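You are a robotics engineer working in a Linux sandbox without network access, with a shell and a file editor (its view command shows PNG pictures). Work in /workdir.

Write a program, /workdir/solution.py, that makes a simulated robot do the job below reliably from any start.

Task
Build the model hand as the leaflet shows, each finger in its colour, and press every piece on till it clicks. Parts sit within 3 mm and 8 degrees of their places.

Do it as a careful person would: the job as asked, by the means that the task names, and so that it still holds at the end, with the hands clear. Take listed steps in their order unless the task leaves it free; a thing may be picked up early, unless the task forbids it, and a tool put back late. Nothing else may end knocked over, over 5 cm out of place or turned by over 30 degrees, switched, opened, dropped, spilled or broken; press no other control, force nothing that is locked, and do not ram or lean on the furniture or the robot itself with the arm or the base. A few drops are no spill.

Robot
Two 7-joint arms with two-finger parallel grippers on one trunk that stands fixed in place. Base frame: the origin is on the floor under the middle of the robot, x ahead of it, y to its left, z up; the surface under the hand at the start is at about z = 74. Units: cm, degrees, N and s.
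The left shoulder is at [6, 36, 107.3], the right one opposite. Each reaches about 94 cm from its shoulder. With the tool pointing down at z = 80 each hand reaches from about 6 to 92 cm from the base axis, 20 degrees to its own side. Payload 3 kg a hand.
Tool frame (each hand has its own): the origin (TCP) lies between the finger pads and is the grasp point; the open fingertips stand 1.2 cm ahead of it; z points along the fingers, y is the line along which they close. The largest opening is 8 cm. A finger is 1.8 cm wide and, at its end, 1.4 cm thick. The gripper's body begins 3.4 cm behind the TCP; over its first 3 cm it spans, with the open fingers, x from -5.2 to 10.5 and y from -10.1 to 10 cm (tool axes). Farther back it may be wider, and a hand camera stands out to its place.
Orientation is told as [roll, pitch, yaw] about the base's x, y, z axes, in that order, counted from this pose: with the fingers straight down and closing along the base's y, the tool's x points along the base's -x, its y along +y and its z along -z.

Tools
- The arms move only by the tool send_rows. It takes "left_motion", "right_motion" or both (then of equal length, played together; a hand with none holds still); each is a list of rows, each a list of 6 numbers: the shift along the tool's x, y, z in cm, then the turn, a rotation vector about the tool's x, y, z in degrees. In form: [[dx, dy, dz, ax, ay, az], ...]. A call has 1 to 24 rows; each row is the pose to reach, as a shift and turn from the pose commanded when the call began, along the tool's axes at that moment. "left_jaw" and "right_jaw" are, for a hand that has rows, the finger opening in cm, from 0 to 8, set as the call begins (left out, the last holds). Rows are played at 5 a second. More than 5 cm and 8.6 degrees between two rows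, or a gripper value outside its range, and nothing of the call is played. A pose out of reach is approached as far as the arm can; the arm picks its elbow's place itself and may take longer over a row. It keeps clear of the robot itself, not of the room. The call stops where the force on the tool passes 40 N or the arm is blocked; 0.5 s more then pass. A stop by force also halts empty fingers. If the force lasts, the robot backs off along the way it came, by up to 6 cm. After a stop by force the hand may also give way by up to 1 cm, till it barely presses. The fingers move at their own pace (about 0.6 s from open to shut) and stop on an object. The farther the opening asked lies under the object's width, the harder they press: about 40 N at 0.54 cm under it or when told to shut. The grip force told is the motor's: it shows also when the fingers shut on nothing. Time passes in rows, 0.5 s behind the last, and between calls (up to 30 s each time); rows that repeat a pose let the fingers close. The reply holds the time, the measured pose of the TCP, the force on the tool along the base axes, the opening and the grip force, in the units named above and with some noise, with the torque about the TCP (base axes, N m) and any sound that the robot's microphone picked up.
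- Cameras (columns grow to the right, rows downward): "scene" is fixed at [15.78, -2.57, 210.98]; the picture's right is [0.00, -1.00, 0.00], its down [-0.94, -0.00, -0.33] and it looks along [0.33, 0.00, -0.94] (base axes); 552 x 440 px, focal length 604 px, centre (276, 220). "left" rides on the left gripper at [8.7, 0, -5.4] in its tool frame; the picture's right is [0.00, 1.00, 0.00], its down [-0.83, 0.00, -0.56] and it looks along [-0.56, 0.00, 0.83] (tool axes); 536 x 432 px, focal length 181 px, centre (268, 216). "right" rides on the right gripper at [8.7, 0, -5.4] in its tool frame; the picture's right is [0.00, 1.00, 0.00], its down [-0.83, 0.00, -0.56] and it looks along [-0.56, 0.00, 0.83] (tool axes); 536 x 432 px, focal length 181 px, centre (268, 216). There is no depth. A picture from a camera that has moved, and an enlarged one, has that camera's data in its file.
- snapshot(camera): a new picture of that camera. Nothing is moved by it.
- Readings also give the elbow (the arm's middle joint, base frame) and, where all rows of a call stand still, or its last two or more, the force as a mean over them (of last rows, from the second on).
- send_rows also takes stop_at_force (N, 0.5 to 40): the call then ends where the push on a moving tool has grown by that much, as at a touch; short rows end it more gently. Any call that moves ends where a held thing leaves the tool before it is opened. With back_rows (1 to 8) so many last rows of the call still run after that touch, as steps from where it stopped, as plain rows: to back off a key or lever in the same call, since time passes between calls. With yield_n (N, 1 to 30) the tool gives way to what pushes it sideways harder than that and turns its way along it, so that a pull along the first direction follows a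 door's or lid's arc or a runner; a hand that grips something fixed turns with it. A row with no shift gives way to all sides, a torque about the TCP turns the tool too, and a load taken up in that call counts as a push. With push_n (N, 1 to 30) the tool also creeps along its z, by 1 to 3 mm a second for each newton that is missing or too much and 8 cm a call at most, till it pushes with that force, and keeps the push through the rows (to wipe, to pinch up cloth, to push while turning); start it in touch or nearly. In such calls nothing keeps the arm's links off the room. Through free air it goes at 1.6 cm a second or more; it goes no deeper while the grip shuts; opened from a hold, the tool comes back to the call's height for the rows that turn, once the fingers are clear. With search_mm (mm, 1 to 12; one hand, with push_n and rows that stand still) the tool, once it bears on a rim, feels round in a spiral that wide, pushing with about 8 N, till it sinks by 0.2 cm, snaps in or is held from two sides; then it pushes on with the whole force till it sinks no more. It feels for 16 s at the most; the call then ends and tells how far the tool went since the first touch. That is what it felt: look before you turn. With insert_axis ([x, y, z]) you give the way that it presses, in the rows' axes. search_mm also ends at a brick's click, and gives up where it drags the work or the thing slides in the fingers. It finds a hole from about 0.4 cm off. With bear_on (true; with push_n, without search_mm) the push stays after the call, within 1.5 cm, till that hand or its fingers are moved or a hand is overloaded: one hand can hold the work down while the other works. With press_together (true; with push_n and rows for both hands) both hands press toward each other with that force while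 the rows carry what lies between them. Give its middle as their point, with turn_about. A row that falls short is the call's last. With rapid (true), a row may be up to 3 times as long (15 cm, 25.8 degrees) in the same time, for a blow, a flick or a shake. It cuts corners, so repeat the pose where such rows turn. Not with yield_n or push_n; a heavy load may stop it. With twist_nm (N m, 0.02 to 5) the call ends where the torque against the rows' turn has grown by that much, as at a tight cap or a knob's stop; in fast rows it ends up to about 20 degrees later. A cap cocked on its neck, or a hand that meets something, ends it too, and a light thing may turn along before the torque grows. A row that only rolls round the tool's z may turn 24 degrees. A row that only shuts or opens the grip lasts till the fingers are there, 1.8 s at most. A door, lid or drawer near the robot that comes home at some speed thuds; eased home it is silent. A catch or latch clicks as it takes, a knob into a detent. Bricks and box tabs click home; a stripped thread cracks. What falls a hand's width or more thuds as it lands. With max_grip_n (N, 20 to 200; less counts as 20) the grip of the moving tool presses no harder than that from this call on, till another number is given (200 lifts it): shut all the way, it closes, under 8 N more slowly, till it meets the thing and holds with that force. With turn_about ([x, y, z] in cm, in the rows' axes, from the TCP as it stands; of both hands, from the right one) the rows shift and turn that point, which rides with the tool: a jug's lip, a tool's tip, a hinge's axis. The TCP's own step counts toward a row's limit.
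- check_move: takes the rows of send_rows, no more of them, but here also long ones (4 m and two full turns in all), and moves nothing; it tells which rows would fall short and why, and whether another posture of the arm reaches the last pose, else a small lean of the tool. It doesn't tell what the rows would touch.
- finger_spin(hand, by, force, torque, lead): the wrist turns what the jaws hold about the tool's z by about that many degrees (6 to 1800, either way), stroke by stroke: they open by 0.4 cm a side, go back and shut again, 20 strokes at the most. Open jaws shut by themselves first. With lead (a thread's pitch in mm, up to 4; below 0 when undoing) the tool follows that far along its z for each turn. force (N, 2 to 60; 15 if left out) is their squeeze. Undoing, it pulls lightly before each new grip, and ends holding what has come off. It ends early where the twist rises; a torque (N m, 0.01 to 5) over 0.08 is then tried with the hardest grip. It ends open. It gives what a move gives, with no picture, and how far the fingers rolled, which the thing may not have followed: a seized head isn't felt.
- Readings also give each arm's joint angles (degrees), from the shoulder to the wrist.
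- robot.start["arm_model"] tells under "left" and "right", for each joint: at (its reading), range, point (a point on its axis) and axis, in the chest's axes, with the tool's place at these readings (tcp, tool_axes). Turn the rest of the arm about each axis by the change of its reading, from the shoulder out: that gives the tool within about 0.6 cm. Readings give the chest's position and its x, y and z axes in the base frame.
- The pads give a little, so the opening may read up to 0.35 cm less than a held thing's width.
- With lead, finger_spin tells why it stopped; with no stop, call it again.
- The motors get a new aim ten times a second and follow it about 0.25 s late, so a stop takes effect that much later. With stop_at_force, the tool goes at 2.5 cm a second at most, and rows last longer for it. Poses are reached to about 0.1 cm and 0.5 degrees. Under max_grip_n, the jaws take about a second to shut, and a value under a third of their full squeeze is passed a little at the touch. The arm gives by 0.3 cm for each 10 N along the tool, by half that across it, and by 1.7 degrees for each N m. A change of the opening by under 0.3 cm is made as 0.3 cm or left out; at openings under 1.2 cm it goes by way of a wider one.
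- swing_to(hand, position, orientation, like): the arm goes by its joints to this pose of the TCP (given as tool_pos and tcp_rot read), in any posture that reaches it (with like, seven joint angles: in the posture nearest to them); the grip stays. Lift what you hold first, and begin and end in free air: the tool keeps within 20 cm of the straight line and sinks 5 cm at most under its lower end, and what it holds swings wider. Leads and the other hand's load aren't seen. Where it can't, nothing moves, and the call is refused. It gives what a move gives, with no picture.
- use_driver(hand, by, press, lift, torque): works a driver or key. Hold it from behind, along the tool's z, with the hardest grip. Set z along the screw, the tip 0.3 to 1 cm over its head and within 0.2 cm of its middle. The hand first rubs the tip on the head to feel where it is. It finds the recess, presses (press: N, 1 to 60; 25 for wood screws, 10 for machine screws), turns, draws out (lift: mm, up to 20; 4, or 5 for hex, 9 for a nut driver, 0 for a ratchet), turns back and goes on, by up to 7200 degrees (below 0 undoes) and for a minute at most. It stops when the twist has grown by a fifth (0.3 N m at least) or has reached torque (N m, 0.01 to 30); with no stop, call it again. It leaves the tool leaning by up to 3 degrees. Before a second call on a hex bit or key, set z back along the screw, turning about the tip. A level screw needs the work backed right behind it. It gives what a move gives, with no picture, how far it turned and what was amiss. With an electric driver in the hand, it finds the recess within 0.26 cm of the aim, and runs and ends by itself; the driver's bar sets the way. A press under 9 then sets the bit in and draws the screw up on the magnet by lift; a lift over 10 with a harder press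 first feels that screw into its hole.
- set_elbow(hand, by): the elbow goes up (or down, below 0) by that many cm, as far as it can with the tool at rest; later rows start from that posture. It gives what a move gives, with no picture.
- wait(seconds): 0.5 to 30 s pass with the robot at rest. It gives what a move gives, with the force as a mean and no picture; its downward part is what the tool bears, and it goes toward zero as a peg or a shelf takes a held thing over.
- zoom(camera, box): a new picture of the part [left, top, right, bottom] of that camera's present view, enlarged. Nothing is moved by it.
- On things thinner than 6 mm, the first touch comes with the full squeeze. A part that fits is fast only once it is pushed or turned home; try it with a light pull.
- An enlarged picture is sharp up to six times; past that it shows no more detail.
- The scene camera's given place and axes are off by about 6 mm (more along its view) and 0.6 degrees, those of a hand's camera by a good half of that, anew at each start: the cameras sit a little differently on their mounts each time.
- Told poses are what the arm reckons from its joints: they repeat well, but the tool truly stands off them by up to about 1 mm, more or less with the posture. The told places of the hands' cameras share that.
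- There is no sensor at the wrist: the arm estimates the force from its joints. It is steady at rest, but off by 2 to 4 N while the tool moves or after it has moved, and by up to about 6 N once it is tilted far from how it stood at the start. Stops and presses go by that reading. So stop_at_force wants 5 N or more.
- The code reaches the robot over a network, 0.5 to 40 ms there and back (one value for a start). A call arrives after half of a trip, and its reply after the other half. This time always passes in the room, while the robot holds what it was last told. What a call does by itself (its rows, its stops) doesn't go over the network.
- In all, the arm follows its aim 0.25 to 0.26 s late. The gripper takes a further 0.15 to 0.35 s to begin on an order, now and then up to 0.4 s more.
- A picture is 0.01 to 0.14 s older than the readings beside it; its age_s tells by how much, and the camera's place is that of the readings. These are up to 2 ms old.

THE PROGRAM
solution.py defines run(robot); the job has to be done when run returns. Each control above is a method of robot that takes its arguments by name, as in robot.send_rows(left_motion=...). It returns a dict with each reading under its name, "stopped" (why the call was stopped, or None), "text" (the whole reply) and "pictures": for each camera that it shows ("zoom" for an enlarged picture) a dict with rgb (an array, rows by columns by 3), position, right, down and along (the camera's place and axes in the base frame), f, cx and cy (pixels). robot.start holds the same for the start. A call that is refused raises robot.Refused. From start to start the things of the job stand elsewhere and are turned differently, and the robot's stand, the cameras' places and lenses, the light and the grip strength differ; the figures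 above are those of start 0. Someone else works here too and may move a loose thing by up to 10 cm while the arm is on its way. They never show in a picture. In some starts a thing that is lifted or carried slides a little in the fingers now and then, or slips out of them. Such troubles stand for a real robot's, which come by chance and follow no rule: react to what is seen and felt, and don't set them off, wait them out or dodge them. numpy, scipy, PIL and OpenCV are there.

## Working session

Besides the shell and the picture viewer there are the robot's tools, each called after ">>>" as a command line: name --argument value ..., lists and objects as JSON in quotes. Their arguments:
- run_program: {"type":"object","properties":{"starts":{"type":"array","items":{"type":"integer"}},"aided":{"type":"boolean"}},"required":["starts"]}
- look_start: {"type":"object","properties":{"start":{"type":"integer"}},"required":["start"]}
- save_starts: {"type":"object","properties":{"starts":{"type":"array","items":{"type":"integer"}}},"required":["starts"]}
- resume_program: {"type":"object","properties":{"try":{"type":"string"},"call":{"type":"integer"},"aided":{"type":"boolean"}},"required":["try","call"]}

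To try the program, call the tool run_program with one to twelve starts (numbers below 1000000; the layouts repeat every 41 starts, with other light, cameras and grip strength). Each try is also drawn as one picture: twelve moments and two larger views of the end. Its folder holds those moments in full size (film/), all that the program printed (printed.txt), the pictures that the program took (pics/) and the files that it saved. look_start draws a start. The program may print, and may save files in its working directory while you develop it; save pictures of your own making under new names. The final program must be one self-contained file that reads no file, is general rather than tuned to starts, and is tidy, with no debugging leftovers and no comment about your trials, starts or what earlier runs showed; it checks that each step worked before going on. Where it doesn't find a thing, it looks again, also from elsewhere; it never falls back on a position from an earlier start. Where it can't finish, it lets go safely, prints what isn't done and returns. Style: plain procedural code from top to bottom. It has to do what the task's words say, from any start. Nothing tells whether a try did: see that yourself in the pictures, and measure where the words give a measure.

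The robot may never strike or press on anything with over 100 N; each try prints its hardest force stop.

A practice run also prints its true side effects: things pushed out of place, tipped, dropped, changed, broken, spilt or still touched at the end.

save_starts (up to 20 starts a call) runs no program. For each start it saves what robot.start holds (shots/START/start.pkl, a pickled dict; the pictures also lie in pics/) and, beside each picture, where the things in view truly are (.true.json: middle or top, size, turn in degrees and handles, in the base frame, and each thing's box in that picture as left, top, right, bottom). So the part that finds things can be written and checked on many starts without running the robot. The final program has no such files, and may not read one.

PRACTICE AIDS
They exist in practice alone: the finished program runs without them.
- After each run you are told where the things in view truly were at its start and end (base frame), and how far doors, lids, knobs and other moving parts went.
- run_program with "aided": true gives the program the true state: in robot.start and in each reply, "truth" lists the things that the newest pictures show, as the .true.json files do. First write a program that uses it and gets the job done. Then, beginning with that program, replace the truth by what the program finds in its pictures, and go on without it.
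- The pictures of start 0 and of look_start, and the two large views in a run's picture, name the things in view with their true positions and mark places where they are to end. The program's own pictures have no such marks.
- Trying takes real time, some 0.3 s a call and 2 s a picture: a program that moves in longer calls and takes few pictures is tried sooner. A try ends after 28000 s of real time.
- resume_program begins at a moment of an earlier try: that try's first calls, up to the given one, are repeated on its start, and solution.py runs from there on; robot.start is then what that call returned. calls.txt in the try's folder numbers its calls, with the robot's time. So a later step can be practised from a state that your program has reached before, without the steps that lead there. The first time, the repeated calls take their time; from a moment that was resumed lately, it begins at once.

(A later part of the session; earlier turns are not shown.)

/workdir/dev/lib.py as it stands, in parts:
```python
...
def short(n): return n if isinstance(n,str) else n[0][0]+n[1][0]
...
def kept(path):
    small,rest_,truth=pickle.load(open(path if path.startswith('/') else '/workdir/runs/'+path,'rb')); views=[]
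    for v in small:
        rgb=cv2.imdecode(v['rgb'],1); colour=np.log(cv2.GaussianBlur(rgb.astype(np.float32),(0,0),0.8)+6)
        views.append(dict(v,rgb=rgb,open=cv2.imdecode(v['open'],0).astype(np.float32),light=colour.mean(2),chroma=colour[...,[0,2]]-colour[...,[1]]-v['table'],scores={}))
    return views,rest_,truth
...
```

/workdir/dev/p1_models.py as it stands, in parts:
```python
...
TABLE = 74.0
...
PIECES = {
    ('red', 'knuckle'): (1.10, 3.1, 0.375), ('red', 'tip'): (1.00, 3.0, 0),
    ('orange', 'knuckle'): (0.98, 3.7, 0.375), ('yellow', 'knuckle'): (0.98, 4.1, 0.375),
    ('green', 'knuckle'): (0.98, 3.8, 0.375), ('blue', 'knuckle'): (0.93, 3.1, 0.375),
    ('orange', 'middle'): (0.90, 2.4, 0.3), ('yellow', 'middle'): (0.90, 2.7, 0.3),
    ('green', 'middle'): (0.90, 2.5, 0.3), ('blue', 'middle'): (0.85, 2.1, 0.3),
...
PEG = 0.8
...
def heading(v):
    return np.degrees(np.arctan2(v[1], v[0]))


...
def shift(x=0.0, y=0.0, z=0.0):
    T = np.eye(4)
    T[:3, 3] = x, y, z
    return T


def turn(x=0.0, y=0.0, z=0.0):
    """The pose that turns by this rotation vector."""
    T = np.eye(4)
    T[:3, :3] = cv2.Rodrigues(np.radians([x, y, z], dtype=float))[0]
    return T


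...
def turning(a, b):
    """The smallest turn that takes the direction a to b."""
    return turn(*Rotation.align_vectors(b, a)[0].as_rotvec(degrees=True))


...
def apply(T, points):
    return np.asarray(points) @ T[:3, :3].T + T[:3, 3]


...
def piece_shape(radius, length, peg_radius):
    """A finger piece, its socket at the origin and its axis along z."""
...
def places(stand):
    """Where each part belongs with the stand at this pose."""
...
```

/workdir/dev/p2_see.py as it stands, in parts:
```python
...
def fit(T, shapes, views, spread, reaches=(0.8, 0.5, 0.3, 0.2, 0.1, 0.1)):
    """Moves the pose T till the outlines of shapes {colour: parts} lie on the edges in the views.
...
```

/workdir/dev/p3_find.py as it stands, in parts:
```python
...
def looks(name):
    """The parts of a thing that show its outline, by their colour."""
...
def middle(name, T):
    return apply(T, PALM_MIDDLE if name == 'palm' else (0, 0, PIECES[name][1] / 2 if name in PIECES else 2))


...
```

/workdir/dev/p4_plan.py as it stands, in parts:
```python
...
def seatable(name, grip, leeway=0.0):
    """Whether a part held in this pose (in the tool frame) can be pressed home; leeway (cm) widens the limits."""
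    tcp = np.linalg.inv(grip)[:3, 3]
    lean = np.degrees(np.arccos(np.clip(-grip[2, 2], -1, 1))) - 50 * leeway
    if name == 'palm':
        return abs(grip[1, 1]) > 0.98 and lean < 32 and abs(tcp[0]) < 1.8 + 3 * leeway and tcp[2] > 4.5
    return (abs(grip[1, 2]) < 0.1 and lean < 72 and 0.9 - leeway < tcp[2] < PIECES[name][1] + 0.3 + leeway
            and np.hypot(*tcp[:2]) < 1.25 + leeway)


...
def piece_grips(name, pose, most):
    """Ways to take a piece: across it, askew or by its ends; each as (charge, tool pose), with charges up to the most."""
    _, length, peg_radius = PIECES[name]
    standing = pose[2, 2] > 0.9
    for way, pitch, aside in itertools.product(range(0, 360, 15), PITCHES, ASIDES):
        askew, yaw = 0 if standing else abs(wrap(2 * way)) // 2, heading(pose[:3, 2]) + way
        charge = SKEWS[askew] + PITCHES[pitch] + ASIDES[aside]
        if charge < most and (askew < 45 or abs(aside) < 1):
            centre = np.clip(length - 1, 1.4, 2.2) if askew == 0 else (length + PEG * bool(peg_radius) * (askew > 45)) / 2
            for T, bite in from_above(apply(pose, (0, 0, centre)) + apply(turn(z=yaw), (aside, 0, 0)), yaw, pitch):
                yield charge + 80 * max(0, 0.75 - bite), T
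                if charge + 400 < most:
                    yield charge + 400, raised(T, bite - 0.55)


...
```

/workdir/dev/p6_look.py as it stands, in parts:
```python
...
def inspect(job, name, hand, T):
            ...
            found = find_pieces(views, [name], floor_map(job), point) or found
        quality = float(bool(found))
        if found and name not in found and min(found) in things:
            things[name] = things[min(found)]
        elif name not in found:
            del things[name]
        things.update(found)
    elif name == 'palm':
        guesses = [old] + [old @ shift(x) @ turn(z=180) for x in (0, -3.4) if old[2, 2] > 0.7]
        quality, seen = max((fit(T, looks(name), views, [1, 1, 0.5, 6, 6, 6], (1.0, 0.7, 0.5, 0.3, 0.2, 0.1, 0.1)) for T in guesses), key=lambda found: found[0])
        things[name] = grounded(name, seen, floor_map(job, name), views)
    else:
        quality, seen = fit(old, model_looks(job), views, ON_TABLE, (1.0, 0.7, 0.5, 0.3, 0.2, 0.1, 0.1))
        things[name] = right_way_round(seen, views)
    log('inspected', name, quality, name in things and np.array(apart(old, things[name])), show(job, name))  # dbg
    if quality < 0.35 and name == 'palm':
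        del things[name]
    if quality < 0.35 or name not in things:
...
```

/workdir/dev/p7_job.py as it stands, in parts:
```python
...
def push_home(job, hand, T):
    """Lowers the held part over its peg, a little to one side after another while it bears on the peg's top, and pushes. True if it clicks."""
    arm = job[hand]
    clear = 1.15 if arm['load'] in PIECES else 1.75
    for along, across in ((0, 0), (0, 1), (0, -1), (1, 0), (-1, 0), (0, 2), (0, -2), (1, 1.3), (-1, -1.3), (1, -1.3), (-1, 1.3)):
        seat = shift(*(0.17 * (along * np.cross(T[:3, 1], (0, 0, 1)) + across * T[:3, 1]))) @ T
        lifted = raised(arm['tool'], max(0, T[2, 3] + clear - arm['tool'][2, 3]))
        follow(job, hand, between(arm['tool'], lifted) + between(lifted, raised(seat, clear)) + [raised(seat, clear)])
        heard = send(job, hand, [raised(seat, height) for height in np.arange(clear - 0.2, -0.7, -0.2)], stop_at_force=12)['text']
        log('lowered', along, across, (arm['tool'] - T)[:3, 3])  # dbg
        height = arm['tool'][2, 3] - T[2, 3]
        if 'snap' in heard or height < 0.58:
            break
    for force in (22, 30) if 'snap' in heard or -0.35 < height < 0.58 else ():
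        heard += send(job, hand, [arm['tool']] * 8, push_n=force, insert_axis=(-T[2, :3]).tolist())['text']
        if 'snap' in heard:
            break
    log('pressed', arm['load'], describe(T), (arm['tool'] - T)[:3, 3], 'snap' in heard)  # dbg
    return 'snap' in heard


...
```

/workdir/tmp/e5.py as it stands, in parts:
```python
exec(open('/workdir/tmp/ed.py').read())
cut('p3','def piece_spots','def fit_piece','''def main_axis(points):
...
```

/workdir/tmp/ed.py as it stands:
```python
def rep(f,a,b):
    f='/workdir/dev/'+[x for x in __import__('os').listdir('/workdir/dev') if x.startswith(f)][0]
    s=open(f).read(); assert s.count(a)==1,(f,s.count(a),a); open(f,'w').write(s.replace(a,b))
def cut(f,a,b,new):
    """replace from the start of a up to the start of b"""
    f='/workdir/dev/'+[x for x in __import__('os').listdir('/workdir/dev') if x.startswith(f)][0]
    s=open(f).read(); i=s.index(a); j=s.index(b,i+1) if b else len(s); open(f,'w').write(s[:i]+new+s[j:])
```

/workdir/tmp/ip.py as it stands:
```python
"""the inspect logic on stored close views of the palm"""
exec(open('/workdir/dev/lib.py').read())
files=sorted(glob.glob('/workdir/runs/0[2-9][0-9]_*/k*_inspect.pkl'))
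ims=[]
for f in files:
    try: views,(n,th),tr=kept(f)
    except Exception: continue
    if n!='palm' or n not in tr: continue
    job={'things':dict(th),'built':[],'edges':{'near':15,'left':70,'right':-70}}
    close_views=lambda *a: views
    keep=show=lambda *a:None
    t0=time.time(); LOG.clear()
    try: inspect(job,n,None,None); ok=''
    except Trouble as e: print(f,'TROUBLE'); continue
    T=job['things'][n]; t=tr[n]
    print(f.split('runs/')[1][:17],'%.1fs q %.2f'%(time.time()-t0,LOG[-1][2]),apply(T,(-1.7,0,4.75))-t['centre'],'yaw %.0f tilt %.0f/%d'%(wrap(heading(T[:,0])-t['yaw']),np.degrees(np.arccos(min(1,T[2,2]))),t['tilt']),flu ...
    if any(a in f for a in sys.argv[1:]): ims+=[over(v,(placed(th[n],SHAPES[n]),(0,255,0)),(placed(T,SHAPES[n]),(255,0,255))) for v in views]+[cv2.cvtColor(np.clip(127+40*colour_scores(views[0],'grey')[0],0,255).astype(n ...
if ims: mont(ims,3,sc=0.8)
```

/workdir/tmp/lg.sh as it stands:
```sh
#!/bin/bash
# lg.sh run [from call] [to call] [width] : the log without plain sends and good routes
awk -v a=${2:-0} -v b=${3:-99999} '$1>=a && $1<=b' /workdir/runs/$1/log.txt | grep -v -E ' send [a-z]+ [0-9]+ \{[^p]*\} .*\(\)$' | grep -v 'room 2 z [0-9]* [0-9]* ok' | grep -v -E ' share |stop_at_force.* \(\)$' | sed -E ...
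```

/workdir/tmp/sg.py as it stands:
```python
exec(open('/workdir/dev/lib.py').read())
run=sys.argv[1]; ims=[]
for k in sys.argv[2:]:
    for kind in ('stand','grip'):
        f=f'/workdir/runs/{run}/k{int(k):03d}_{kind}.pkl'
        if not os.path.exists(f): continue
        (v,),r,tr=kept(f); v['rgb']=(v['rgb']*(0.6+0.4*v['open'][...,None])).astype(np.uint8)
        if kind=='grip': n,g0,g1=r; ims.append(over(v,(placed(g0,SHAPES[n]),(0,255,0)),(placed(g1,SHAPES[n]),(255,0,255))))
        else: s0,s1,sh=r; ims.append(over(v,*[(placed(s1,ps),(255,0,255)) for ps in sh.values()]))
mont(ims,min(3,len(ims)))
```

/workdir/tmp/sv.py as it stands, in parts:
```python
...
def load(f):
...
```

View /workdir/tmp/a.png

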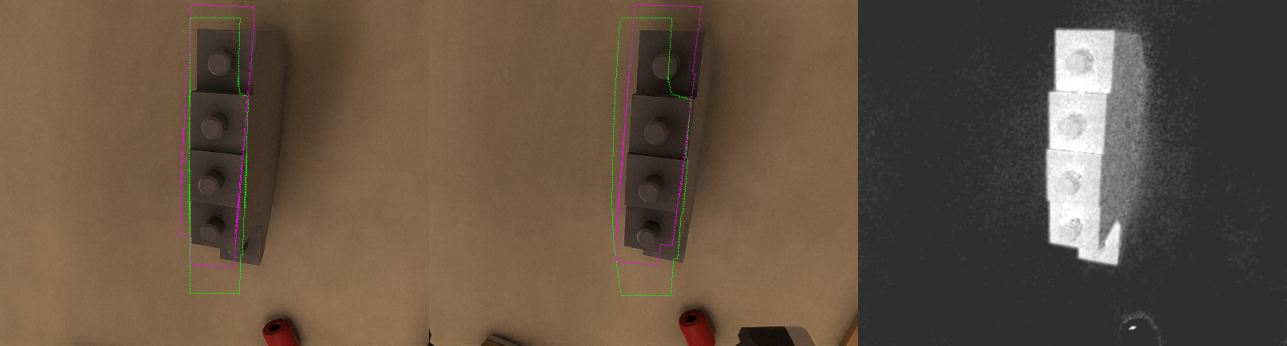

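```bash
cd /workdir && cat > tmp/e6.py <<'EOF'
exec(open('/workdir/tmp/ed.py').read())
rep('p6',"""        guesses = [old] + [old @ shift(x) @ turn(z=180) for x in (0, -3.4) if old[2, 2] > 0.7]
""","""        upright = shift(*apply(old, (0, 0, 8))[:2], TABLE + 0.3) @ turn(z=heading(old[:3, 0]))
        ways = np.eye(4), turn(z=180), shift(-3.4) @ turn(z=180)
        guesses = [T @ way for T in (old, upright) for way in ways] if old[2, 2] > 0.7 else [old]
""")
EOF
python tmp/e6.py; python tmp/ip.py | awk '$4<0.75 || /tilt [0-9]+\/[0-9]$/' | head -30; bash tmp/lg.sh 038_start228 528 545 200 | grep -v -E ' (route|swing|swung) '; bash tmp/lg.sh 038_start236 365 420 200 | grep -v -E ' (route|swing|swung|share) ' | head -20
```

```text
028_start36/k054_ 0.2s q 0.80 [-0.03  0.    0.09] yaw 0 tilt 1/0
028_start36/k078_ 0.2s q 0.83 [0.07 0.03 0.09] yaw -0 tilt 0/0
034_start95/k054_ 0.2s q 0.81 [-0.13 -0.01  0.07] yaw 0 tilt 0/0
034_start95/k079_ 0.2s q 0.96 [-0.15 -0.02  0.09] yaw -0 tilt 1/0
036_start118/k077 0.2s q 0.78 [ 0.06 -0.05  0.08] yaw -0 tilt 1/0
036_start118/k101 0.2s q 0.95 [-0.1   0.03  0.08] yaw -1 tilt 0/0
037_start159/k053 0.2s q 0.74 [-0.01 -0.05  0.1 ] yaw 0 tilt 1/0
037_start159/k079 0.2s q 0.87 [-0.08  0.02  0.06] yaw 0 tilt 0/0
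038_start223/k053 0.2s q 0.90 [-0.08  0.02 -0.07] yaw 0 tilt 1/0
038_start227/k056 0.2s q 0.68 [-0.02  0.17  0.17] yaw 0 tilt 2/0
038_start228/k055 0.1s q 0.74 [-0.02  0.04 -0.  ] yaw 0 tilt 90/90
038_start228/k148 0.2s q 0.79 [-0.15 -0.04  0.07] yaw -0 tilt 0/0
038_start228/k203 0.2s q 0.86 [-0.01 -0.    0.1 ] yaw -0 tilt 1/0
038_start228/k247 0.1s q 0.68 [-0.05 -0.08 -0.  ] yaw 1 tilt 90/90
038_start236/k196 0.2s q 0.67 [-0.33 -0.12  0.15] yaw -1 tilt 5/0
038_start236/k235 0.2s q 0.72 [-0.05 -0.1   0.07] yaw -1 tilt 1/0
038_start242/k053 0.2s q 0.93 [-0.18  0.1   0.08] yaw 0 tilt 1/0
528 t693 r955 neighbour short board 0.42 (0.10 0.01)
528 t693 r955 inspected (green knuckle) 1.00 [0.46 5.63] ((gk [56.74 -41.25 75.27] -60 108 err [0.04 0.15 0.07] -37.00 110))
528 t693 r957 plan (green knuckle) 408.13 (right (60 -35) 4.70)
534 t703 r965 picked (green knuckle) 0.03 1.79 3.30
535 t704 r966 seat (green knuckle) inf False
535 t704 r968 aside (green knuckle) 512.29 ([62.97 -13.93 75.58] (-14 -45))
544 t717 r983 plan (green knuckle) 202.60 (right (-14 -45) 3.30)
375 t512 r689 inspected (yellow knuckle) 1.00 [0.06 5.44] ((yk [78.44 0.07 74.95] 177 90 err [-0.06 -0.13 0.05] 177.00 90))
375 t512 r696 plan (yellow knuckle) 647.23 (left (147 -35) 6.20)
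383 t526 r708 picked (yellow knuckle) 0.10 4.12 4.80
385 t528 r711 seat (yellow knuckle) inf False
385 t528 r715 aside (yellow knuckle) 60.39 ([48.66 20. 75.79] (179 0))
391 t540 r729 send left 1 {stop_at_force:8} [48.7 19.98 76.24] off [0.5 0.31] 4.12 [3 25 13 142 -23 14 -143] ( touch1
392 t541 r731 send left 1 {stop_at_force:14} [48.7 19.97 76.24] off [0.5 0.4] 4.12 [4 25 13 142 -23 13 -143] ( touch1
394 t544 r734 plan (yellow knuckle) 51.79 (left (-91 20) 3.30)
401 t550 r742 inspected (yellow knuckle) 1.00 [1.08 35.31] ((yk [48.41 20.26 74.95] 209 90 err [0.01 -0.14 -0.05] -151.00 89))
401 t550 r743 plan (yellow knuckle) 59.04 (left (-61 20) 3.30)
409 t566 r756 picked (yellow knuckle) 0.08 1.77 1.90
410 t567 r757 seat (yellow knuckle) 54.23 (-174 -70)
417 t584 r783 sight 0.48 [-0.06 0.03 0.02] [0. -0.05 0. ] ((stand [38.74 -2.2 77.82] 180 0 err [-0.16 -0.1 0.02] 180.00 0))
```

```bash
cd /workdir && cat > tmp/fin.py <<'EOF'
exec(open('/workdir/dev/lib.py').read())
for r in sys.argv[1:]:
    fs=sorted(glob.glob(r+'/k*_grip.pkl'),key=lambda f:int(os.path.basename(f)[1:].split('_')[0]))
    _,_,tr=pickle.load(open(fs[-1],'rb'))
    S=shift(*tr['stand']['centre'][:2],TABLE)@turn(z=tr['stand']['yaw']); P=places(S); out=[]
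    for n in ['palm',*PIECES]:
        t=tr[n]; c=apply(P[n],(0,0,(PIECES[n][1]+(PEG if PIECES[n][2] else 0))/2) if n in PIECES else (-1.7,0,4.75)); e=np.array(t['centre'])-c
        if np.linalg.norm(e)<1: out.append('%s %+.0f%+.0f%+.0f/%d'%(short(n),*(10*e),t['tilt']))
    print(r[5:],' '.join(out))
EOF
python tmp/fin.py runs/03[3-8]_*; python - <<'EOF'
import pickle,glob
f=sorted(glob.glob('/workdir/runs/038_start228/k9*_grip.pkl'))[-1]
_,_,tr=pickle.load(open(f,'rb'))
print(tr[('green','knuckle')]); print(tr['palm'])
EOF
```

```text
033_start82 palm -0-0+0/0 rk +1-0+0/2 rt +2-0+1/1 ok +0-1-1/0 yk +0-0-1/1 gk +1+0-1/0 bk +1+1-1/1 om +0-1-2/0 ym +0+1-2/1 gm +1+0-2/1 bm +2+1-0/2 ot +0-1-3/0 yt +0+1-2/0 gt +1-1-1/0
034_start95 palm -0-0+0/0 rk -0-0+0/0 rt -0-0-1/0 ok +0+0-1/1 yk +0-0-1/1 gk +1-1-1/1 bk +1-0-1/0 om +0+0-2/1 ym +0-0-2/1 gm +1-1-2/1 bm +1-0-2/0 ot +1+0-3/1 yt +0+1-2/0 gt +2-1-3/0
035_start91 palm -0-0+0/0 rk -0-0+0/1 rt -0-0-1/1 ok +0-1-1/2 yk +0+1-1/1 gk +1+0-1/1 bk +1+1-1/1 om +0-2-2/2 ym +0+1-2/1 gm +2+0-2/2 bm +1+1-2/1 ot +1-2-3/1 yt +0+1-2/0 gt +2+0-3/1
036_start118 palm -0+0+0/0 rk -0+1+0/1 rt -0+1-1/1 ok -1+1-1/1
037_start112 palm +0+0+0/0 rk +1+0+0/1 rt +1-1-1/1 ok +1-1-1/3 yk +1+0-1/1 gk +1-1-1/2 bk +0+0-1/2 om +2-2-2/3 ym +1+0-2/1 gm +2-2-2/2 bm +1-1-2/1 ot +2-3-2/0 yt +1+1-2/1 gt +3-2-3/0
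037_start159 palm +0+0+0/0 rk +0-1+0/0 rt +0-1-1/0 ok +1-1-1/1 yk -1+0-1/1 gk +1+0-1/1 bk +0+0-1/1 om +1-1-2/1 ym +0+0-2/1 gm +1+0-2/1 bm +0+0-2/1 ot +1-1-3/0 yt +0+0-2/0 gt +1+0-3/0
037_start96 palm +0+0+0/0 rk +0+0+0/1 rt +0+0-1/1 ok +1+0-1/1 yk +0+0-1/1 gk +1+0-1/2 bk +0+0-1/2 om +1+0-2/1 ym +0+1-2/1 gm +2-1-2/2 bm +1+0-2/1 ot +1+1-3/0 yt +0+1-2/0 gt +2-1-3/0
038_start223 palm -0+0+0/0 rk -0+1+0/0 rt -0+1-1/0 ok -1+1-1/1 yk -1+0-1/0 gk -0-0-1/1 bk +1-1-1/1 om +0+1-2/1 ym +0+0-2/1 gm +1-1-2/1 bm +1-1-2/2 ot +0-0-3/0 yt +0+0-2/1 gt +1-1-3/1
038_start227 palm +0+0+0/0 rk -0+0+0/0 rt -0+0-1/0 ok +0+0-1/2 yk +0+0-1/0 gk +0-1-1/2 bk +0+0-1/2 om +1-1-2/2 ym +0+0-2/0 gm +1-1-2/2 bm +1+0-2/1 ot +1-1-3/0 yt +0+0-2/0 gt +1-1-3/1
038_start228 palm -0-0+0/0 rk -0-0+0/1 rt -0-0-1/1 ok +0+0-1/2 yk +0-0-1/1 gk +1-1-1/3 bk +1-0-1/1 om +1+0-2/2 ym +1-0-2/1 gm +2-3-2/3 bm +1+1-2/1 ot +1+1-3/2 yt +1-0-2/0 gt +3-3-2/1
038_start236 palm +0+0+0/0 rk +0-1+0/1 rt +0-1-1/1 ok +0+0-1/1 yk +1+0-1/1 gk +0+0-1/0 bk +1-0-1/1 om +0-1-2/1 ym +1+1-2/1 gm +0+0-2/0 bm -0+1-2/1 ot +0-1-3/0 yt +1+1-2/1 gt +0+0-3/0
038_start238 palm +0+0+0/0 rk +0+0+0/1 rt +0+0-1/1 ok +1-1-1/2 yk +0+0-1/1 gk +1-1-1/2 bk +0+0-1/2 om +2-1-2/2 ym +0+1-2/1 gm +2-1-2/3 bm +1+0-2/1 ot +2-2-3/0 yt +0+1-2/0 gt +2-2-3/1
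038_start242 palm +0+0+0/0 rk +0+1+0/0 rt +0+1-1/0 ok -0+1-1/1 yk +0+1-1/1 gk +1+0-1/0
{'name': 'green knuckle joint', 'centre': [49.3, -6.2, 90.9], 'size': [2.0, 1.9, 4.6], 'yaw': -134.0, 'tilt': 4, 'foot_top_z': [88.5, 93.2]}
{'name': 'printed palm', 'centre': [46.3, -6.1, 85.0], 'size': [12.6, 2.4, 9.5], 'yaw': -1.0, 'tilt': 0, 'foot_top_z': [80.2, 89.7]}
```

```bash
cd /workdir && cat > tmp/tl.py <<'EOF'
exec(open('/workdir/dev/lib.py').read())
for r in sys.argv[1:]:
    fs=sorted(glob.glob(r+'/k*_grip.pkl'),key=lambda f:int(os.path.basename(f)[1:].split('_')[0]))
    print(r)
    for f in fs:
        _,(name,_,_),tr=pickle.load(open(f,'rb'))
        S=shift(*tr['stand']['centre'][:2],TABLE)@turn(z=tr['stand']['yaw']); P=places(S); out=[]
        for n in PIECES:
            if n[0] not in ('orange','green') or n not in tr: continue
            t=tr[n]; c=apply(P[n],(0,0,(PIECES[n][1]+(PEG if PIECES[n][2] else 0))/2)); e=np.array(t['centre'])-c
            if np.linalg.norm(e)<1: out.append('%s %+.0f%+.0f%+.0f/%d@%d'%(short(n),*(10*e),t['tilt'],t['yaw']-90))
        if out: print('  ',os.path.basename(f)[1:4],short(name),':',' '.join(out))
EOF
python tmp/tl.py runs/037_start112 runs/038_start228 runs/038_start238; bash tmp/lg.sh 038_start238 0 9999 150 | grep -E ' (pressed|seat) ' | grep -E 'orange|green' | cut -d' ' -f1,4-
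```

```text
runs/037_start112
   218 yk : ok -0+0-1/1@21
   255 gk : ok +1+0-1/1@21
   313 bk : ok +1+0-1/1@21 gk +1-1-1/1@-183
   347 om : ok +1+0-1/1@21 gk +1-1-1/1@-183
   384 ym : ok +1-1-1/2@21 gk +1-1-1/1@-183 om +1-2-1/1@18
   417 gm : ok +1-1-1/2@21 gk +1-1-1/1@-183 om +1-2-1/1@18
   498 bm : ok +1-1-1/2@21 gk +1-1-1/2@-182 om +1-1-1/1@18 gm +2-1-2/1@-177
   536 ot : ok +1-1-1/2@21 gk +1-1-1/2@-182 om +1-1-1/1@18 gm +2-1-2/1@-177
   569 yt : ok +1-1-1/3@21 gk +1-1-1/1@-182 om +2-3-2/3@18 gm +2-1-2/1@-177 ot +2-3-2/1@14
   602 gt : ok +1-1-1/3@21 gk +1-1-1/1@-182 om +2-2-2/3@18 gm +2-1-2/1@-177 ot +2-3-2/0@14
   635 bt : ok +1-1-1/3@21 gk +1-1-1/2@-182 om +2-2-2/3@18 gm +2-2-2/2@-177 ot +2-3-2/0@14 gt +3-2-3/0@-165
runs/038_start228
   511 yk : ok +1+1-1/0@-25
   568 gk : ok +1+1-1/0@-25
   599 bk : ok +0-1-1/0@-25 gk +2-2+1/5@-224
   632 om : ok +0-1-1/0@-25 gk +2-2+1/4@-224
   665 ym : ok +0-1-1/1@-25 gk +2-2+1/4@-224 om +0+0-2/2@-33
   770 gm : ok +0-1-1/1@-25 gk +2-2+1/4@-224 om +0+0-2/1@-33
   847 bm : ok +0-1-1/1@-25 gk +2-1+0/4@-224 om +0+0-2/1@-33 gm +3-2-2/1@-145
   907 ot : ok +0-1-1/1@-25 gk +2-1+0/4@-224 om +0+0-2/1@-33 gm +3-2-2/2@-145
   912 ot : ok +0-1-1/1@-25 gk +2-1+0/4@-224 om +0+0-2/1@-33 gm +3-2-2/2@-145
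   948 yt : ok +0+0-1/2@-25 gk +2-1+0/4@-224 om +1+0-2/2@-33 gm +3-2-2/2@-145 ot +2+1-3/2@-204
   980 gt : ok +0+0-1/2@-25 gk +2-1+0/4@-224 om +1+0-2/2@-33 gm +3-2-2/2@-145 ot +1+1-3/2@-204
   104 bt : ok +0+0-1/2@-25 gk +1-1-1/3@-224 om +1+0-2/2@-33 gm +2-3-2/3@-145 ot +1+1-3/2@-204 gt +3-3-2/1@-183
runs/038_start238
   421 yk : ok +1+0-1/1@-146
   459 gk : ok +1+0-1/1@-146
   519 bk : ok +1+0-1/1@-146 gk -0+0-1/0@-190
   553 om : ok +1+0-1/1@-146 gk -0+0-1/0@-190
   583 ym : ok +1-1-1/2@-146 gk -0+0-1/0@-190 om +1-2-1/1@38
   620 gm : ok +1-1-1/2@-146 gk -0+0-1/0@-190 om +1-2-1/1@38
   655 bm : ok +1-1-1/2@-146 gk +1-1-1/2@-190 om +1-2-1/1@38 gm +2-1-2/1@-164
   707 ot : ok +1-1-1/2@-146 gk +1-1-1/2@-190 om +1-2-1/1@38 gm +2-1-2/1@-164
   739 yt : ok +1-1-1/2@-146 gk +1-1-1/2@-190 om +2-2-2/2@38 gm +2-1-2/1@-164 ot +2-2-3/1@11
   769 gt : ok +1-1-1/2@-146 gk +1-1-1/2@-190 om +2-2-2/2@38 gm +2-1-2/1@-164 ot +2-2-3/0@11
   799 bt : ok +1-1-1/2@-146 gk +1-1-1/2@-190 om +2-1-2/2@38 gm +2-1-2/3@-164 ot +2-2-3/0@11 gt +2-2-3/1@-166
377 seat (orange knuckle) 41.04 (-144 66)
390 pressed (orange knuckle) (-144 65) [0.02 0.02 -0.07] True
448 seat (green knuckle) 33.10 (168 45)
462 pressed (green knuckle) (168 45) [0.03 0.04 -0.03] True
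543 seat (orange middle) 69.16 (-144 -70)
556 pressed (orange middle) (-144 -70) [0.02 -0.09 -0.08] True
609 seat (green middle) 39.18 (-168 55)
623 pressed (green middle) (-168 54) [0.07 -0.12 -0.07] True
677 seat (orange tip) inf False
698 seat (orange tip) 67.98 (-132 -70)
710 pressed (orange tip) (-132 -69) [0.04 -0.12 -0.2 ] True
761 seat (green tip) 96.01 (-168 45)
772 pressed (green tip) (-168 48) [0.09 -0.11 -0.17] True
```

View /workdir/runs/038_start228/film.png

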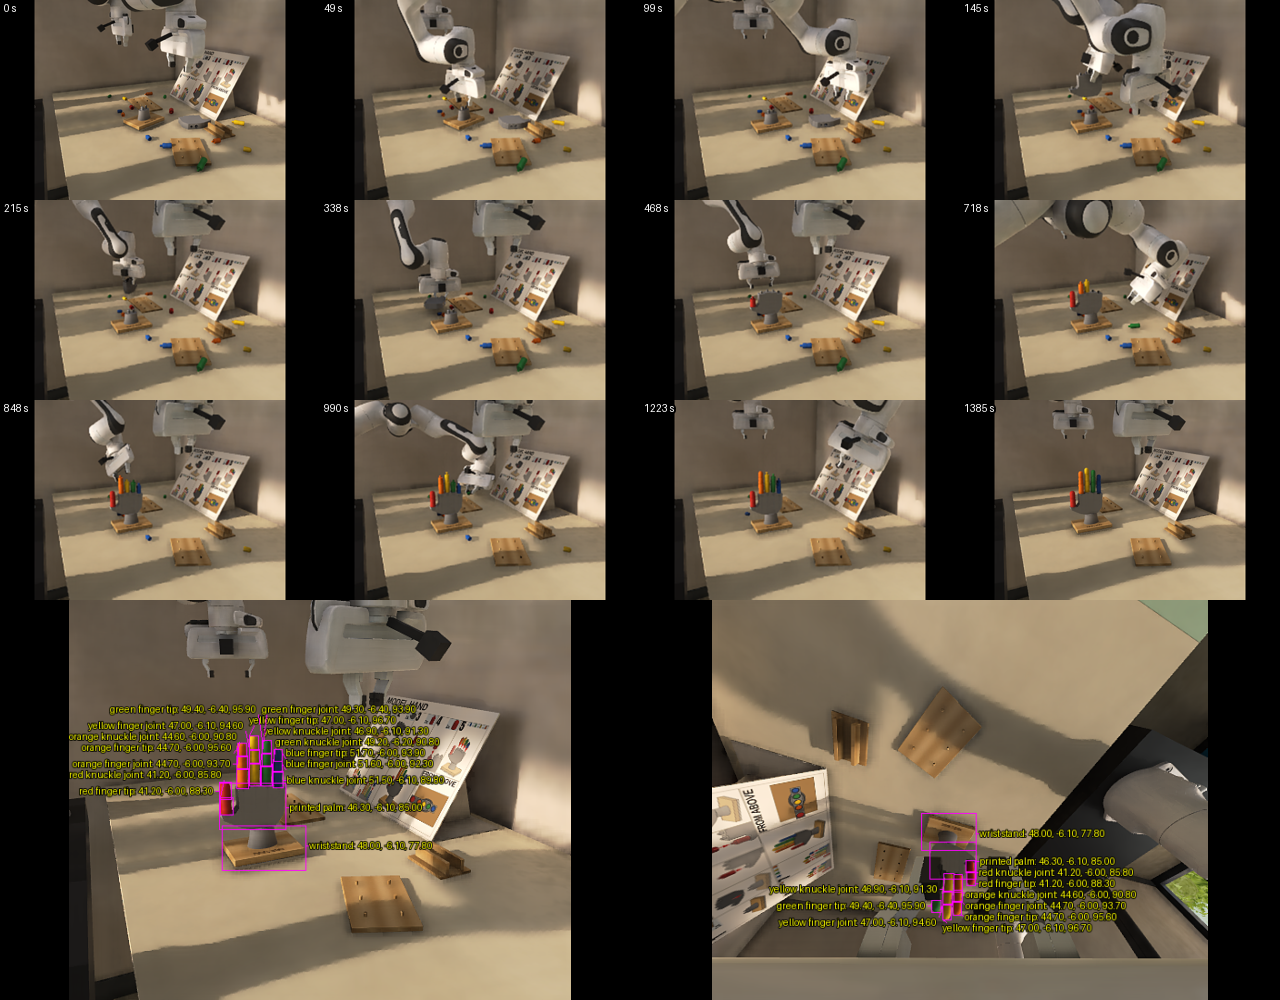

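```bash
cd /workdir && python - <<'EOF'
import pickle,glob,os
for r in ('038_start223','037_start159','038_start236'):
    f=sorted(glob.glob(f'/workdir/runs/{r}/k*_grip.pkl'),key=lambda f:int(os.path.basename(f)[1:].split('_')[0]))[-1]
    _,_,tr=pickle.load(open(f,'rb'))
    print(r)
    for n in sorted(tr,key=str): print('  ',n,tr[n]['centre'][2],tr[n]['size'],tr[n]['foot_top_z'],tr[n]['tilt']) if r.endswith('223') else print(tr[n]['foot_top_z'],end=' ')
    print()
EOF
bash tmp/lg.sh 038_start223 0 9999 170 | grep -E ' (pressed|lowered) ' | cut -d' ' -f1,4- | tail -28
```

```text
038_start223
   ('blue', 'knuckle') 89.8 [1.9, 1.8, 3.9] [87.8, 91.7] 1
   ('blue', 'middle') 92.3 [1.7, 1.7, 2.9] [90.8, 93.8] 2
   ('blue', 'tip') 96.4 [1.6, 1.5, 2.2] [95.2, 97.5] 3
   ('green', 'knuckle') 90.8 [2.0, 1.9, 4.6] [88.5, 93.1] 1
   ('green', 'middle') 93.9 [1.8, 1.8, 3.3] [92.2, 95.5] 1
   ('green', 'tip') 95.8 [1.7, 1.6, 2.4] [94.6, 97.0] 1
   ('orange', 'knuckle') 90.8 [2.0, 1.9, 4.5] [88.5, 93.0] 1
   ('orange', 'middle') 93.7 [1.8, 1.8, 3.2] [92.1, 95.3] 1
   ('orange', 'tip') 95.6 [1.7, 1.6, 2.4] [94.4, 96.8] 0
   ('red', 'knuckle') 85.8 [2.2, 2.1, 3.9] [83.8, 87.7] 0
   ('red', 'tip') 88.3 [2.0, 1.9, 3.0] [86.8, 89.8] 0
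   ('yellow', 'knuckle') 91.3 [2.0, 1.9, 4.9] [88.8, 93.7] 0
   ('yellow', 'middle') 94.6 [1.8, 1.8, 3.5] [92.8, 96.3] 1
   ('yellow', 'tip') 96.7 [1.7, 1.6, 2.5] [95.4, 97.9] 1
   palm 85.0 [12.6, 2.4, 9.5] [80.2, 89.7] 0
   stand 77.8 [14.0, 10.0, 7.6] [74.0, 81.6] 0

037_start159
[87.8, 91.8] [90.8, 93.8] [95.0, 97.3] [88.5, 93.1] [92.2, 95.5] [94.6, 97.0] [88.5, 93.0] [92.1, 95.3] [94.4, 96.8] [83.8, 87.7] [86.8, 89.8] [88.8, 93.7] [92.8, 96.3] [95.4, 97.9] [80.2, 89.7] [74.0, 81.6] 
038_start236
[87.8, 91.8] [90.8, 93.7] [95.2, 97.5] [88.5, 93.1] [92.2, 95.5] [94.6, 97.0] [88.5, 93.0] [92.1, 95.3] [94.4, 96.8] [83.8, 87.8] [86.8, 89.8] [88.8, 93.7] [92.8, 96.3] [95.4, 97.9] [80.2, 89.7] [74.0, 81.6] 
118 lowered 0 0 [-0.01 0.06 0.15]
119 pressed (red knuckle) (-180 -71) [-0.03 -0. -0.09] True
186 lowered 0 0 [0.05 -0. 0.36]
187 pressed (red tip) (-180 -71) [0.06 -0.01 -0.11] True
219 lowered 0 0 [-0.01 -0.02 0.13]
220 pressed (orange knuckle) (-150 54) [0.02 -0.05 -0.08] True
255 lowered 0 0 [0.02 -0.03 0.07]
256 pressed (yellow knuckle) (0 -70) [0.04 -0.04 -0.13] True
294 lowered 0 0 [-0. -0.05 0.37]
295 pressed (green knuckle) (-180 48) [0.05 -0.01 -0.11] True
331 lowered 0 0 [-0.01 -0.01 0.1 ]
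332 pressed (blue knuckle) (-180 55) [0.04 -0.01 -0.07] True
399 lowered 0 0 [-0.06 0.04 0.08]
400 pressed (orange middle) (175 -70) [-0.04 0.11 -0.14] True
455 lowered 0 0 [-0.01 -0.08 -0.14]
456 pressed (yellow middle) (-179 54) [0. -0.08 -0.16] True
489 lowered 0 0 [0. -0.02 0.07]
490 pressed (green middle) (1 -70) [0.04 -0.02 -0.16] True
543 lowered 0 0 [0.07 -0.07 0.14]
544 pressed (blue middle) (-179 67) [0.1 0.02 -0.12] True
603 lowered 0 0 [0. -0.03 0.25]
604 pressed (orange tip) (-179 44) [0.04 -0.06 -0.23] True
635 lowered 0 0 [0.03 0.03 0.12]
636 pressed (yellow tip) (1 -71) [0.09 0.07 -0.21] True
678 lowered 0 0 [-0.04 -0.01 0.08]
679 pressed (green tip) (175 64) [0.06 -0.08 -0.2 ] True
734 lowered 0 0 [-0.02 -0.03 -0. ]
735 pressed (blue tip) (-179 58) [0.04 -0.09 -0.18] True
```

```bash
cd /workdir && bash tmp/lg.sh 038_start228 556 575 190 | grep -E ' (pressed|lowered|seat|sight|grip) ' | cut -d' ' -f1,4-; bash tmp/lg.sh 038_start238 695 775 190 | grep -E ' (pressed|lowered|seat|sight|grip) ' | cut -d' ' -f1,4-; python tmp/sg.py 038_start238 702 707 764 769 2>&1 | tail -2; ls runs/038_start238/k7*
```

```text
559 seat (green knuckle) 17.24 (180 66)
564 sight 0.65 [0. -0.02 -0.14] [0. -0.01 0.04] ((stand [47.85 -5.93 77.66] 0 0 err [-0.15 0.17 -0.14] 0.00 0))
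568 sight 0.78 [0.02 -0.02 -0.06] [-0.01 -0. 0.02] ((stand [47.87 -5.95 77.74] 0 0 err [-0.13 0.15 -0.06] 0.00 0))
568 grip (green knuckle) 0.77 1 [-0.15 0. 0. ] [0.01 -0.04 -0.01] ((gk [48.94 -5.91 93.23] 155 0 err [-0.16 0.09 0.03] -131.00 1))
570 lowered 0 0 [0.02 -0.05 0.16]
571 pressed (green knuckle) (180 66) [0.04 -0.02 -0.07] True
698 seat (orange tip) 67.98 (-132 -70)
702 sight 0.47 [0.07 0.1 -0.35] [0.02 0.01 0. ] ((stand [40.01 -0.03 77.45] 0 0 err [0.11 -0.03 -0.35] 0.00 0))
707 sight 0.46 [0.12 0.05 -0.2 ] [-0. 0. -0.] ((stand [40.05 -0.07 77.6 ] 0 0 err [0.15 -0.07 -0.2 ] 0.00 0))
707 grip (orange tip) 0.75 1 [0.21 -0. -0.07] [-0. 0.53 -0.01] ((ot [36.49 -0.12 98.28] -37 1 err [-0.01 0.08 0.18] 102.00 1))
709 lowered 0 0 [0.08 0.01 0.1 ]
710 pressed (orange tip) (-132 -69) [0.04 -0.12 -0.2 ] True
729 seat (yellow tip) 43.25 (162 66)
734 sight 0.21 [0.05 -0.11 -0.29] [0. -0.02 -0.05] ((stand [40.04 -0.13 77.51] 0 0 err [0.14 -0.13 -0.29] 0.00 0))
739 sight 0.55 [0.04 -0.01 -0.11] [-0.02 -0. -0.01] ((stand [40.03 -0.03 77.69] 0 0 err [0.13 -0.03 -0.11] 0.00 0))
739 grip (yellow tip) 0.72 1 [-0.16 0. -0.12] [0. 1.39 -0.01] ((yt [38.89 0.02 99.32] 265 1 err [0.09 0.02 0.22] -106.00 2))
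741 lowered 0 0 [-0.06 0.05 0.1 ]
742 pressed (yellow tip) (162 67) [0.04 0.12 -0.15] True
761 seat (green tip) 96.01 (-168 45)
764 sight 0.38 [-0.04 0.04 -0.27] [0. 0. -0.02] ((stand [39.99 0.01 77.53] 0 0 err [0.09 0.01 -0.27] 0.00 0))
769 sight 0.67 [0.09 -0.01 -0.19] [0.01 -0. -0.01] ((stand [40.11 0.01 77.61] 0 0 err [0.21 0.01 -0.19] 0.00 0))
769 grip (green tip) 0.78 1 [0.06 -0. -0.2 ] [-0. 2.63 0. ] ((gt [41.32 -0.02 98.38] -76 3 err [0.12 0.08 0.18] -76.00 3))
771 lowered 0 0 [-0. -0.07 0.13]
772 pressed (green tip) (-168 48) [0.09 -0.11 -0.17] True
runs/038_start238/k702_stand.pkl
runs/038_start238/k707_grip.pkl
runs/038_start238/k707_stand.pkl
runs/038_start238/k722_inspect.pkl
runs/038_start238/k734_stand.pkl
runs/038_start238/k739_grip.pkl
runs/038_start238/k739_stand.pkl
runs/038_start238/k753_inspect.pkl
runs/038_start238/k764_stand.pkl
runs/038_start238/k769_grip.pkl
runs/038_start238/k769_stand.pkl
runs/038_start238/k783_inspect.pkl
runs/038_start238/k795_stand.pkl
runs/038_start238/k799_grip.pkl
runs/038_start238/k799_stand.pkl
```

View /workdir/tmp/a.png

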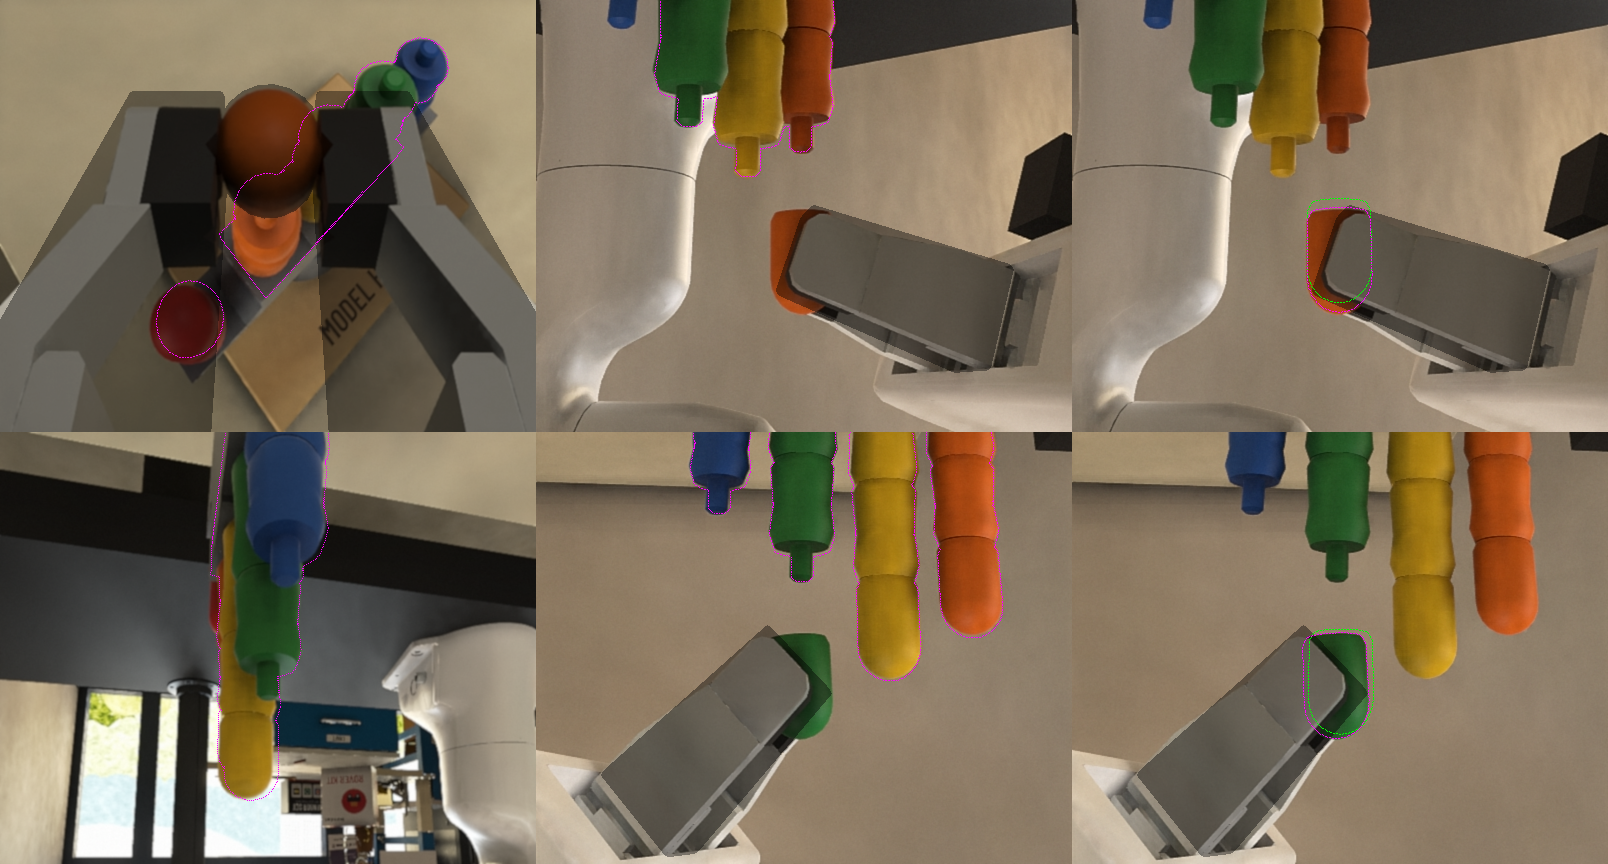

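```bash
cd /workdir && cp -r dev tmp/dev_bak_038 && cat > tmp/e7.py <<'EOF'
exec(open('/workdir/tmp/ed.py').read())
cut('p1',"    ('red', 'knuckle')","PALM_MIDDLE","""    ('red', 'knuckle'): (1.10, 3.0, 0.375), ('red', 'tip'): (1.00, 3.0, 0),
    ('orange', 'knuckle'): (0.98, 3.6, 0.375), ('yellow', 'knuckle'): (0.98, 4.0, 0.375),
    ('green', 'knuckle'): (0.98, 3.7, 0.375), ('blue', 'knuckle'): (0.93, 3.0, 0.375),
    ('orange', 'middle'): (0.90, 2.3, 0.3), ('yellow', 'middle'): (0.90, 2.6, 0.3),
    ('green', 'middle'): (0.90, 2.4, 0.3), ('blue', 'middle'): (0.85, 2.0, 0.3),
    ('orange', 'tip'): (0.83, 2.4, 0), ('yellow', 'tip'): (0.83, 2.5, 0),
    ('green', 'tip'): (0.83, 2.4, 0), ('blue', 'tip'): (0.78, 2.2, 0),
}
PEG = 0.9
# The palm's frame: origin under the wrist, x from the thumb to the little finger, z up.
PALM_PEGS = {'red': (-6.8, 3.6), 'orange': (-3.45, 8.3), 'yellow': (-1.15, 8.6),
             'green': (1.15, 8.3), 'blue': (3.45, 7.6)}
PALM_FACES = [
    [(-2.4, 0), (2.45, 0), (3.9, 1.8), (4.25, 2.55), (4.6, 7.6), (-4.6, 7.6), (-4.6, 0.75)],
    [(-4.5, 0.7), (-7.7, 2.5), (-7.9, 2.75), (-8.0, 3.6), (-4.5, 3.6)],
    [(-5.4, 3.55), (-4.6, 4.6), (-4.0, 4.6), (-4.0, 3.55)],
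    [(-4.6, 7.0), (-4.6, 8.3), (2.3, 8.3), (2.3, 7.0)],
    [(-2.3, 8.0), (-2.3, 8.6), (0, 8.6), (0, 8.0)],
]
""")
rep('p4',"np.clip(length - 1, 1.4, 2.2)","np.clip(length - PEG, 1.4, 2.2)")
rep('p4',"PIECES[name][1] + 0.3 + leeway","PIECES[name][1] + 0.3 + leeway")
rep('p7',"clear = 1.15 if","clear = 1.25 if")
rep('p7',"if 'snap' in heard or height < 0.58:","if 'snap' in heard or height < 0.65:")
rep('p7',"-0.35 < height < 0.58","-0.35 < height < 0.65")
EOF
python tmp/e7.py; cat > tmp/sh.py <<'EOF'
exec(open('/workdir/dev/lib.py').read())
rng=np.random.default_rng(0)
files=sorted(glob.glob('/workdir/runs/03[3-9]_*/k*_inspect.pkl'))
data=[]
for f in files[::2]:
    views,(n,th),tr=kept(f)
    if n not in PIECES or n not in tr or abs(tr[n]['tilt']-90)>3 or tr[n]['centre'][2]>75.1: continue
    if np.linalg.norm(middle(n,th[n])-tr[n]['centre'])>1: continue
    T=max((fit(th[n]@w,looks(n),views,[1,1,.5,15,15,30]) for w in (np.eye(4),shift(z=PIECES[n][1]+.3)@turn(x=180))),key=lambda f:f[0])[1]
    c=middle(n,T); T=shift(*c[:2],tr[n]['centre'][2])@turning(T[:3,2],T[:3,2]*(1,1,0))@shift(*-c)@T
    data.append((n,views,T))
print(len(data))
def score(kind,dr=0,dl=0):
    q=[]
    for n,views,T in data:
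        if n[1]!=kind: continue
        r,l,p=PIECES[n]
        q.append(fit(T,{n[0]:piece_shape(r+dr,l+dl,p)},views,[.3,.3,.1,1,3,3],(0.3,0.2,0.1,0.1))[0])
    return round(np.mean(q),3)
for kind in ('knuckle','middle','tip'):
    print(kind,'dr',[score(kind,dr=d) for d in (-.06,-.03,0,.03)],'dl',[score(kind,dl=d) for d in (-.1,-.05,0,.05,.1)])
EOF
python tmp/sh.py
```

```text
100
knuckle dr [np.float64(0.89), np.float64(0.925), np.float64(0.921), np.float64(0.876)] dl [np.float64(0.858), np.float64(0.898), np.float64(0.921), np.float64(0.925), np.float64(0.91)]
middle dr [np.float64(0.892), np.float64(0.956), np.float64(0.97), np.float64(0.931)] dl [np.float64(0.921), np.float64(0.959), np.float64(0.97), np.float64(0.952), np.float64(0.902)]
tip dr [np.float64(0.93), np.float64(0.972), np.float64(0.982), np.float64(0.959)] dl [np.float64(0.93), np.float64(0.968), np.float64(0.982), np.float64(0.973), np.float64(0.942)]
```

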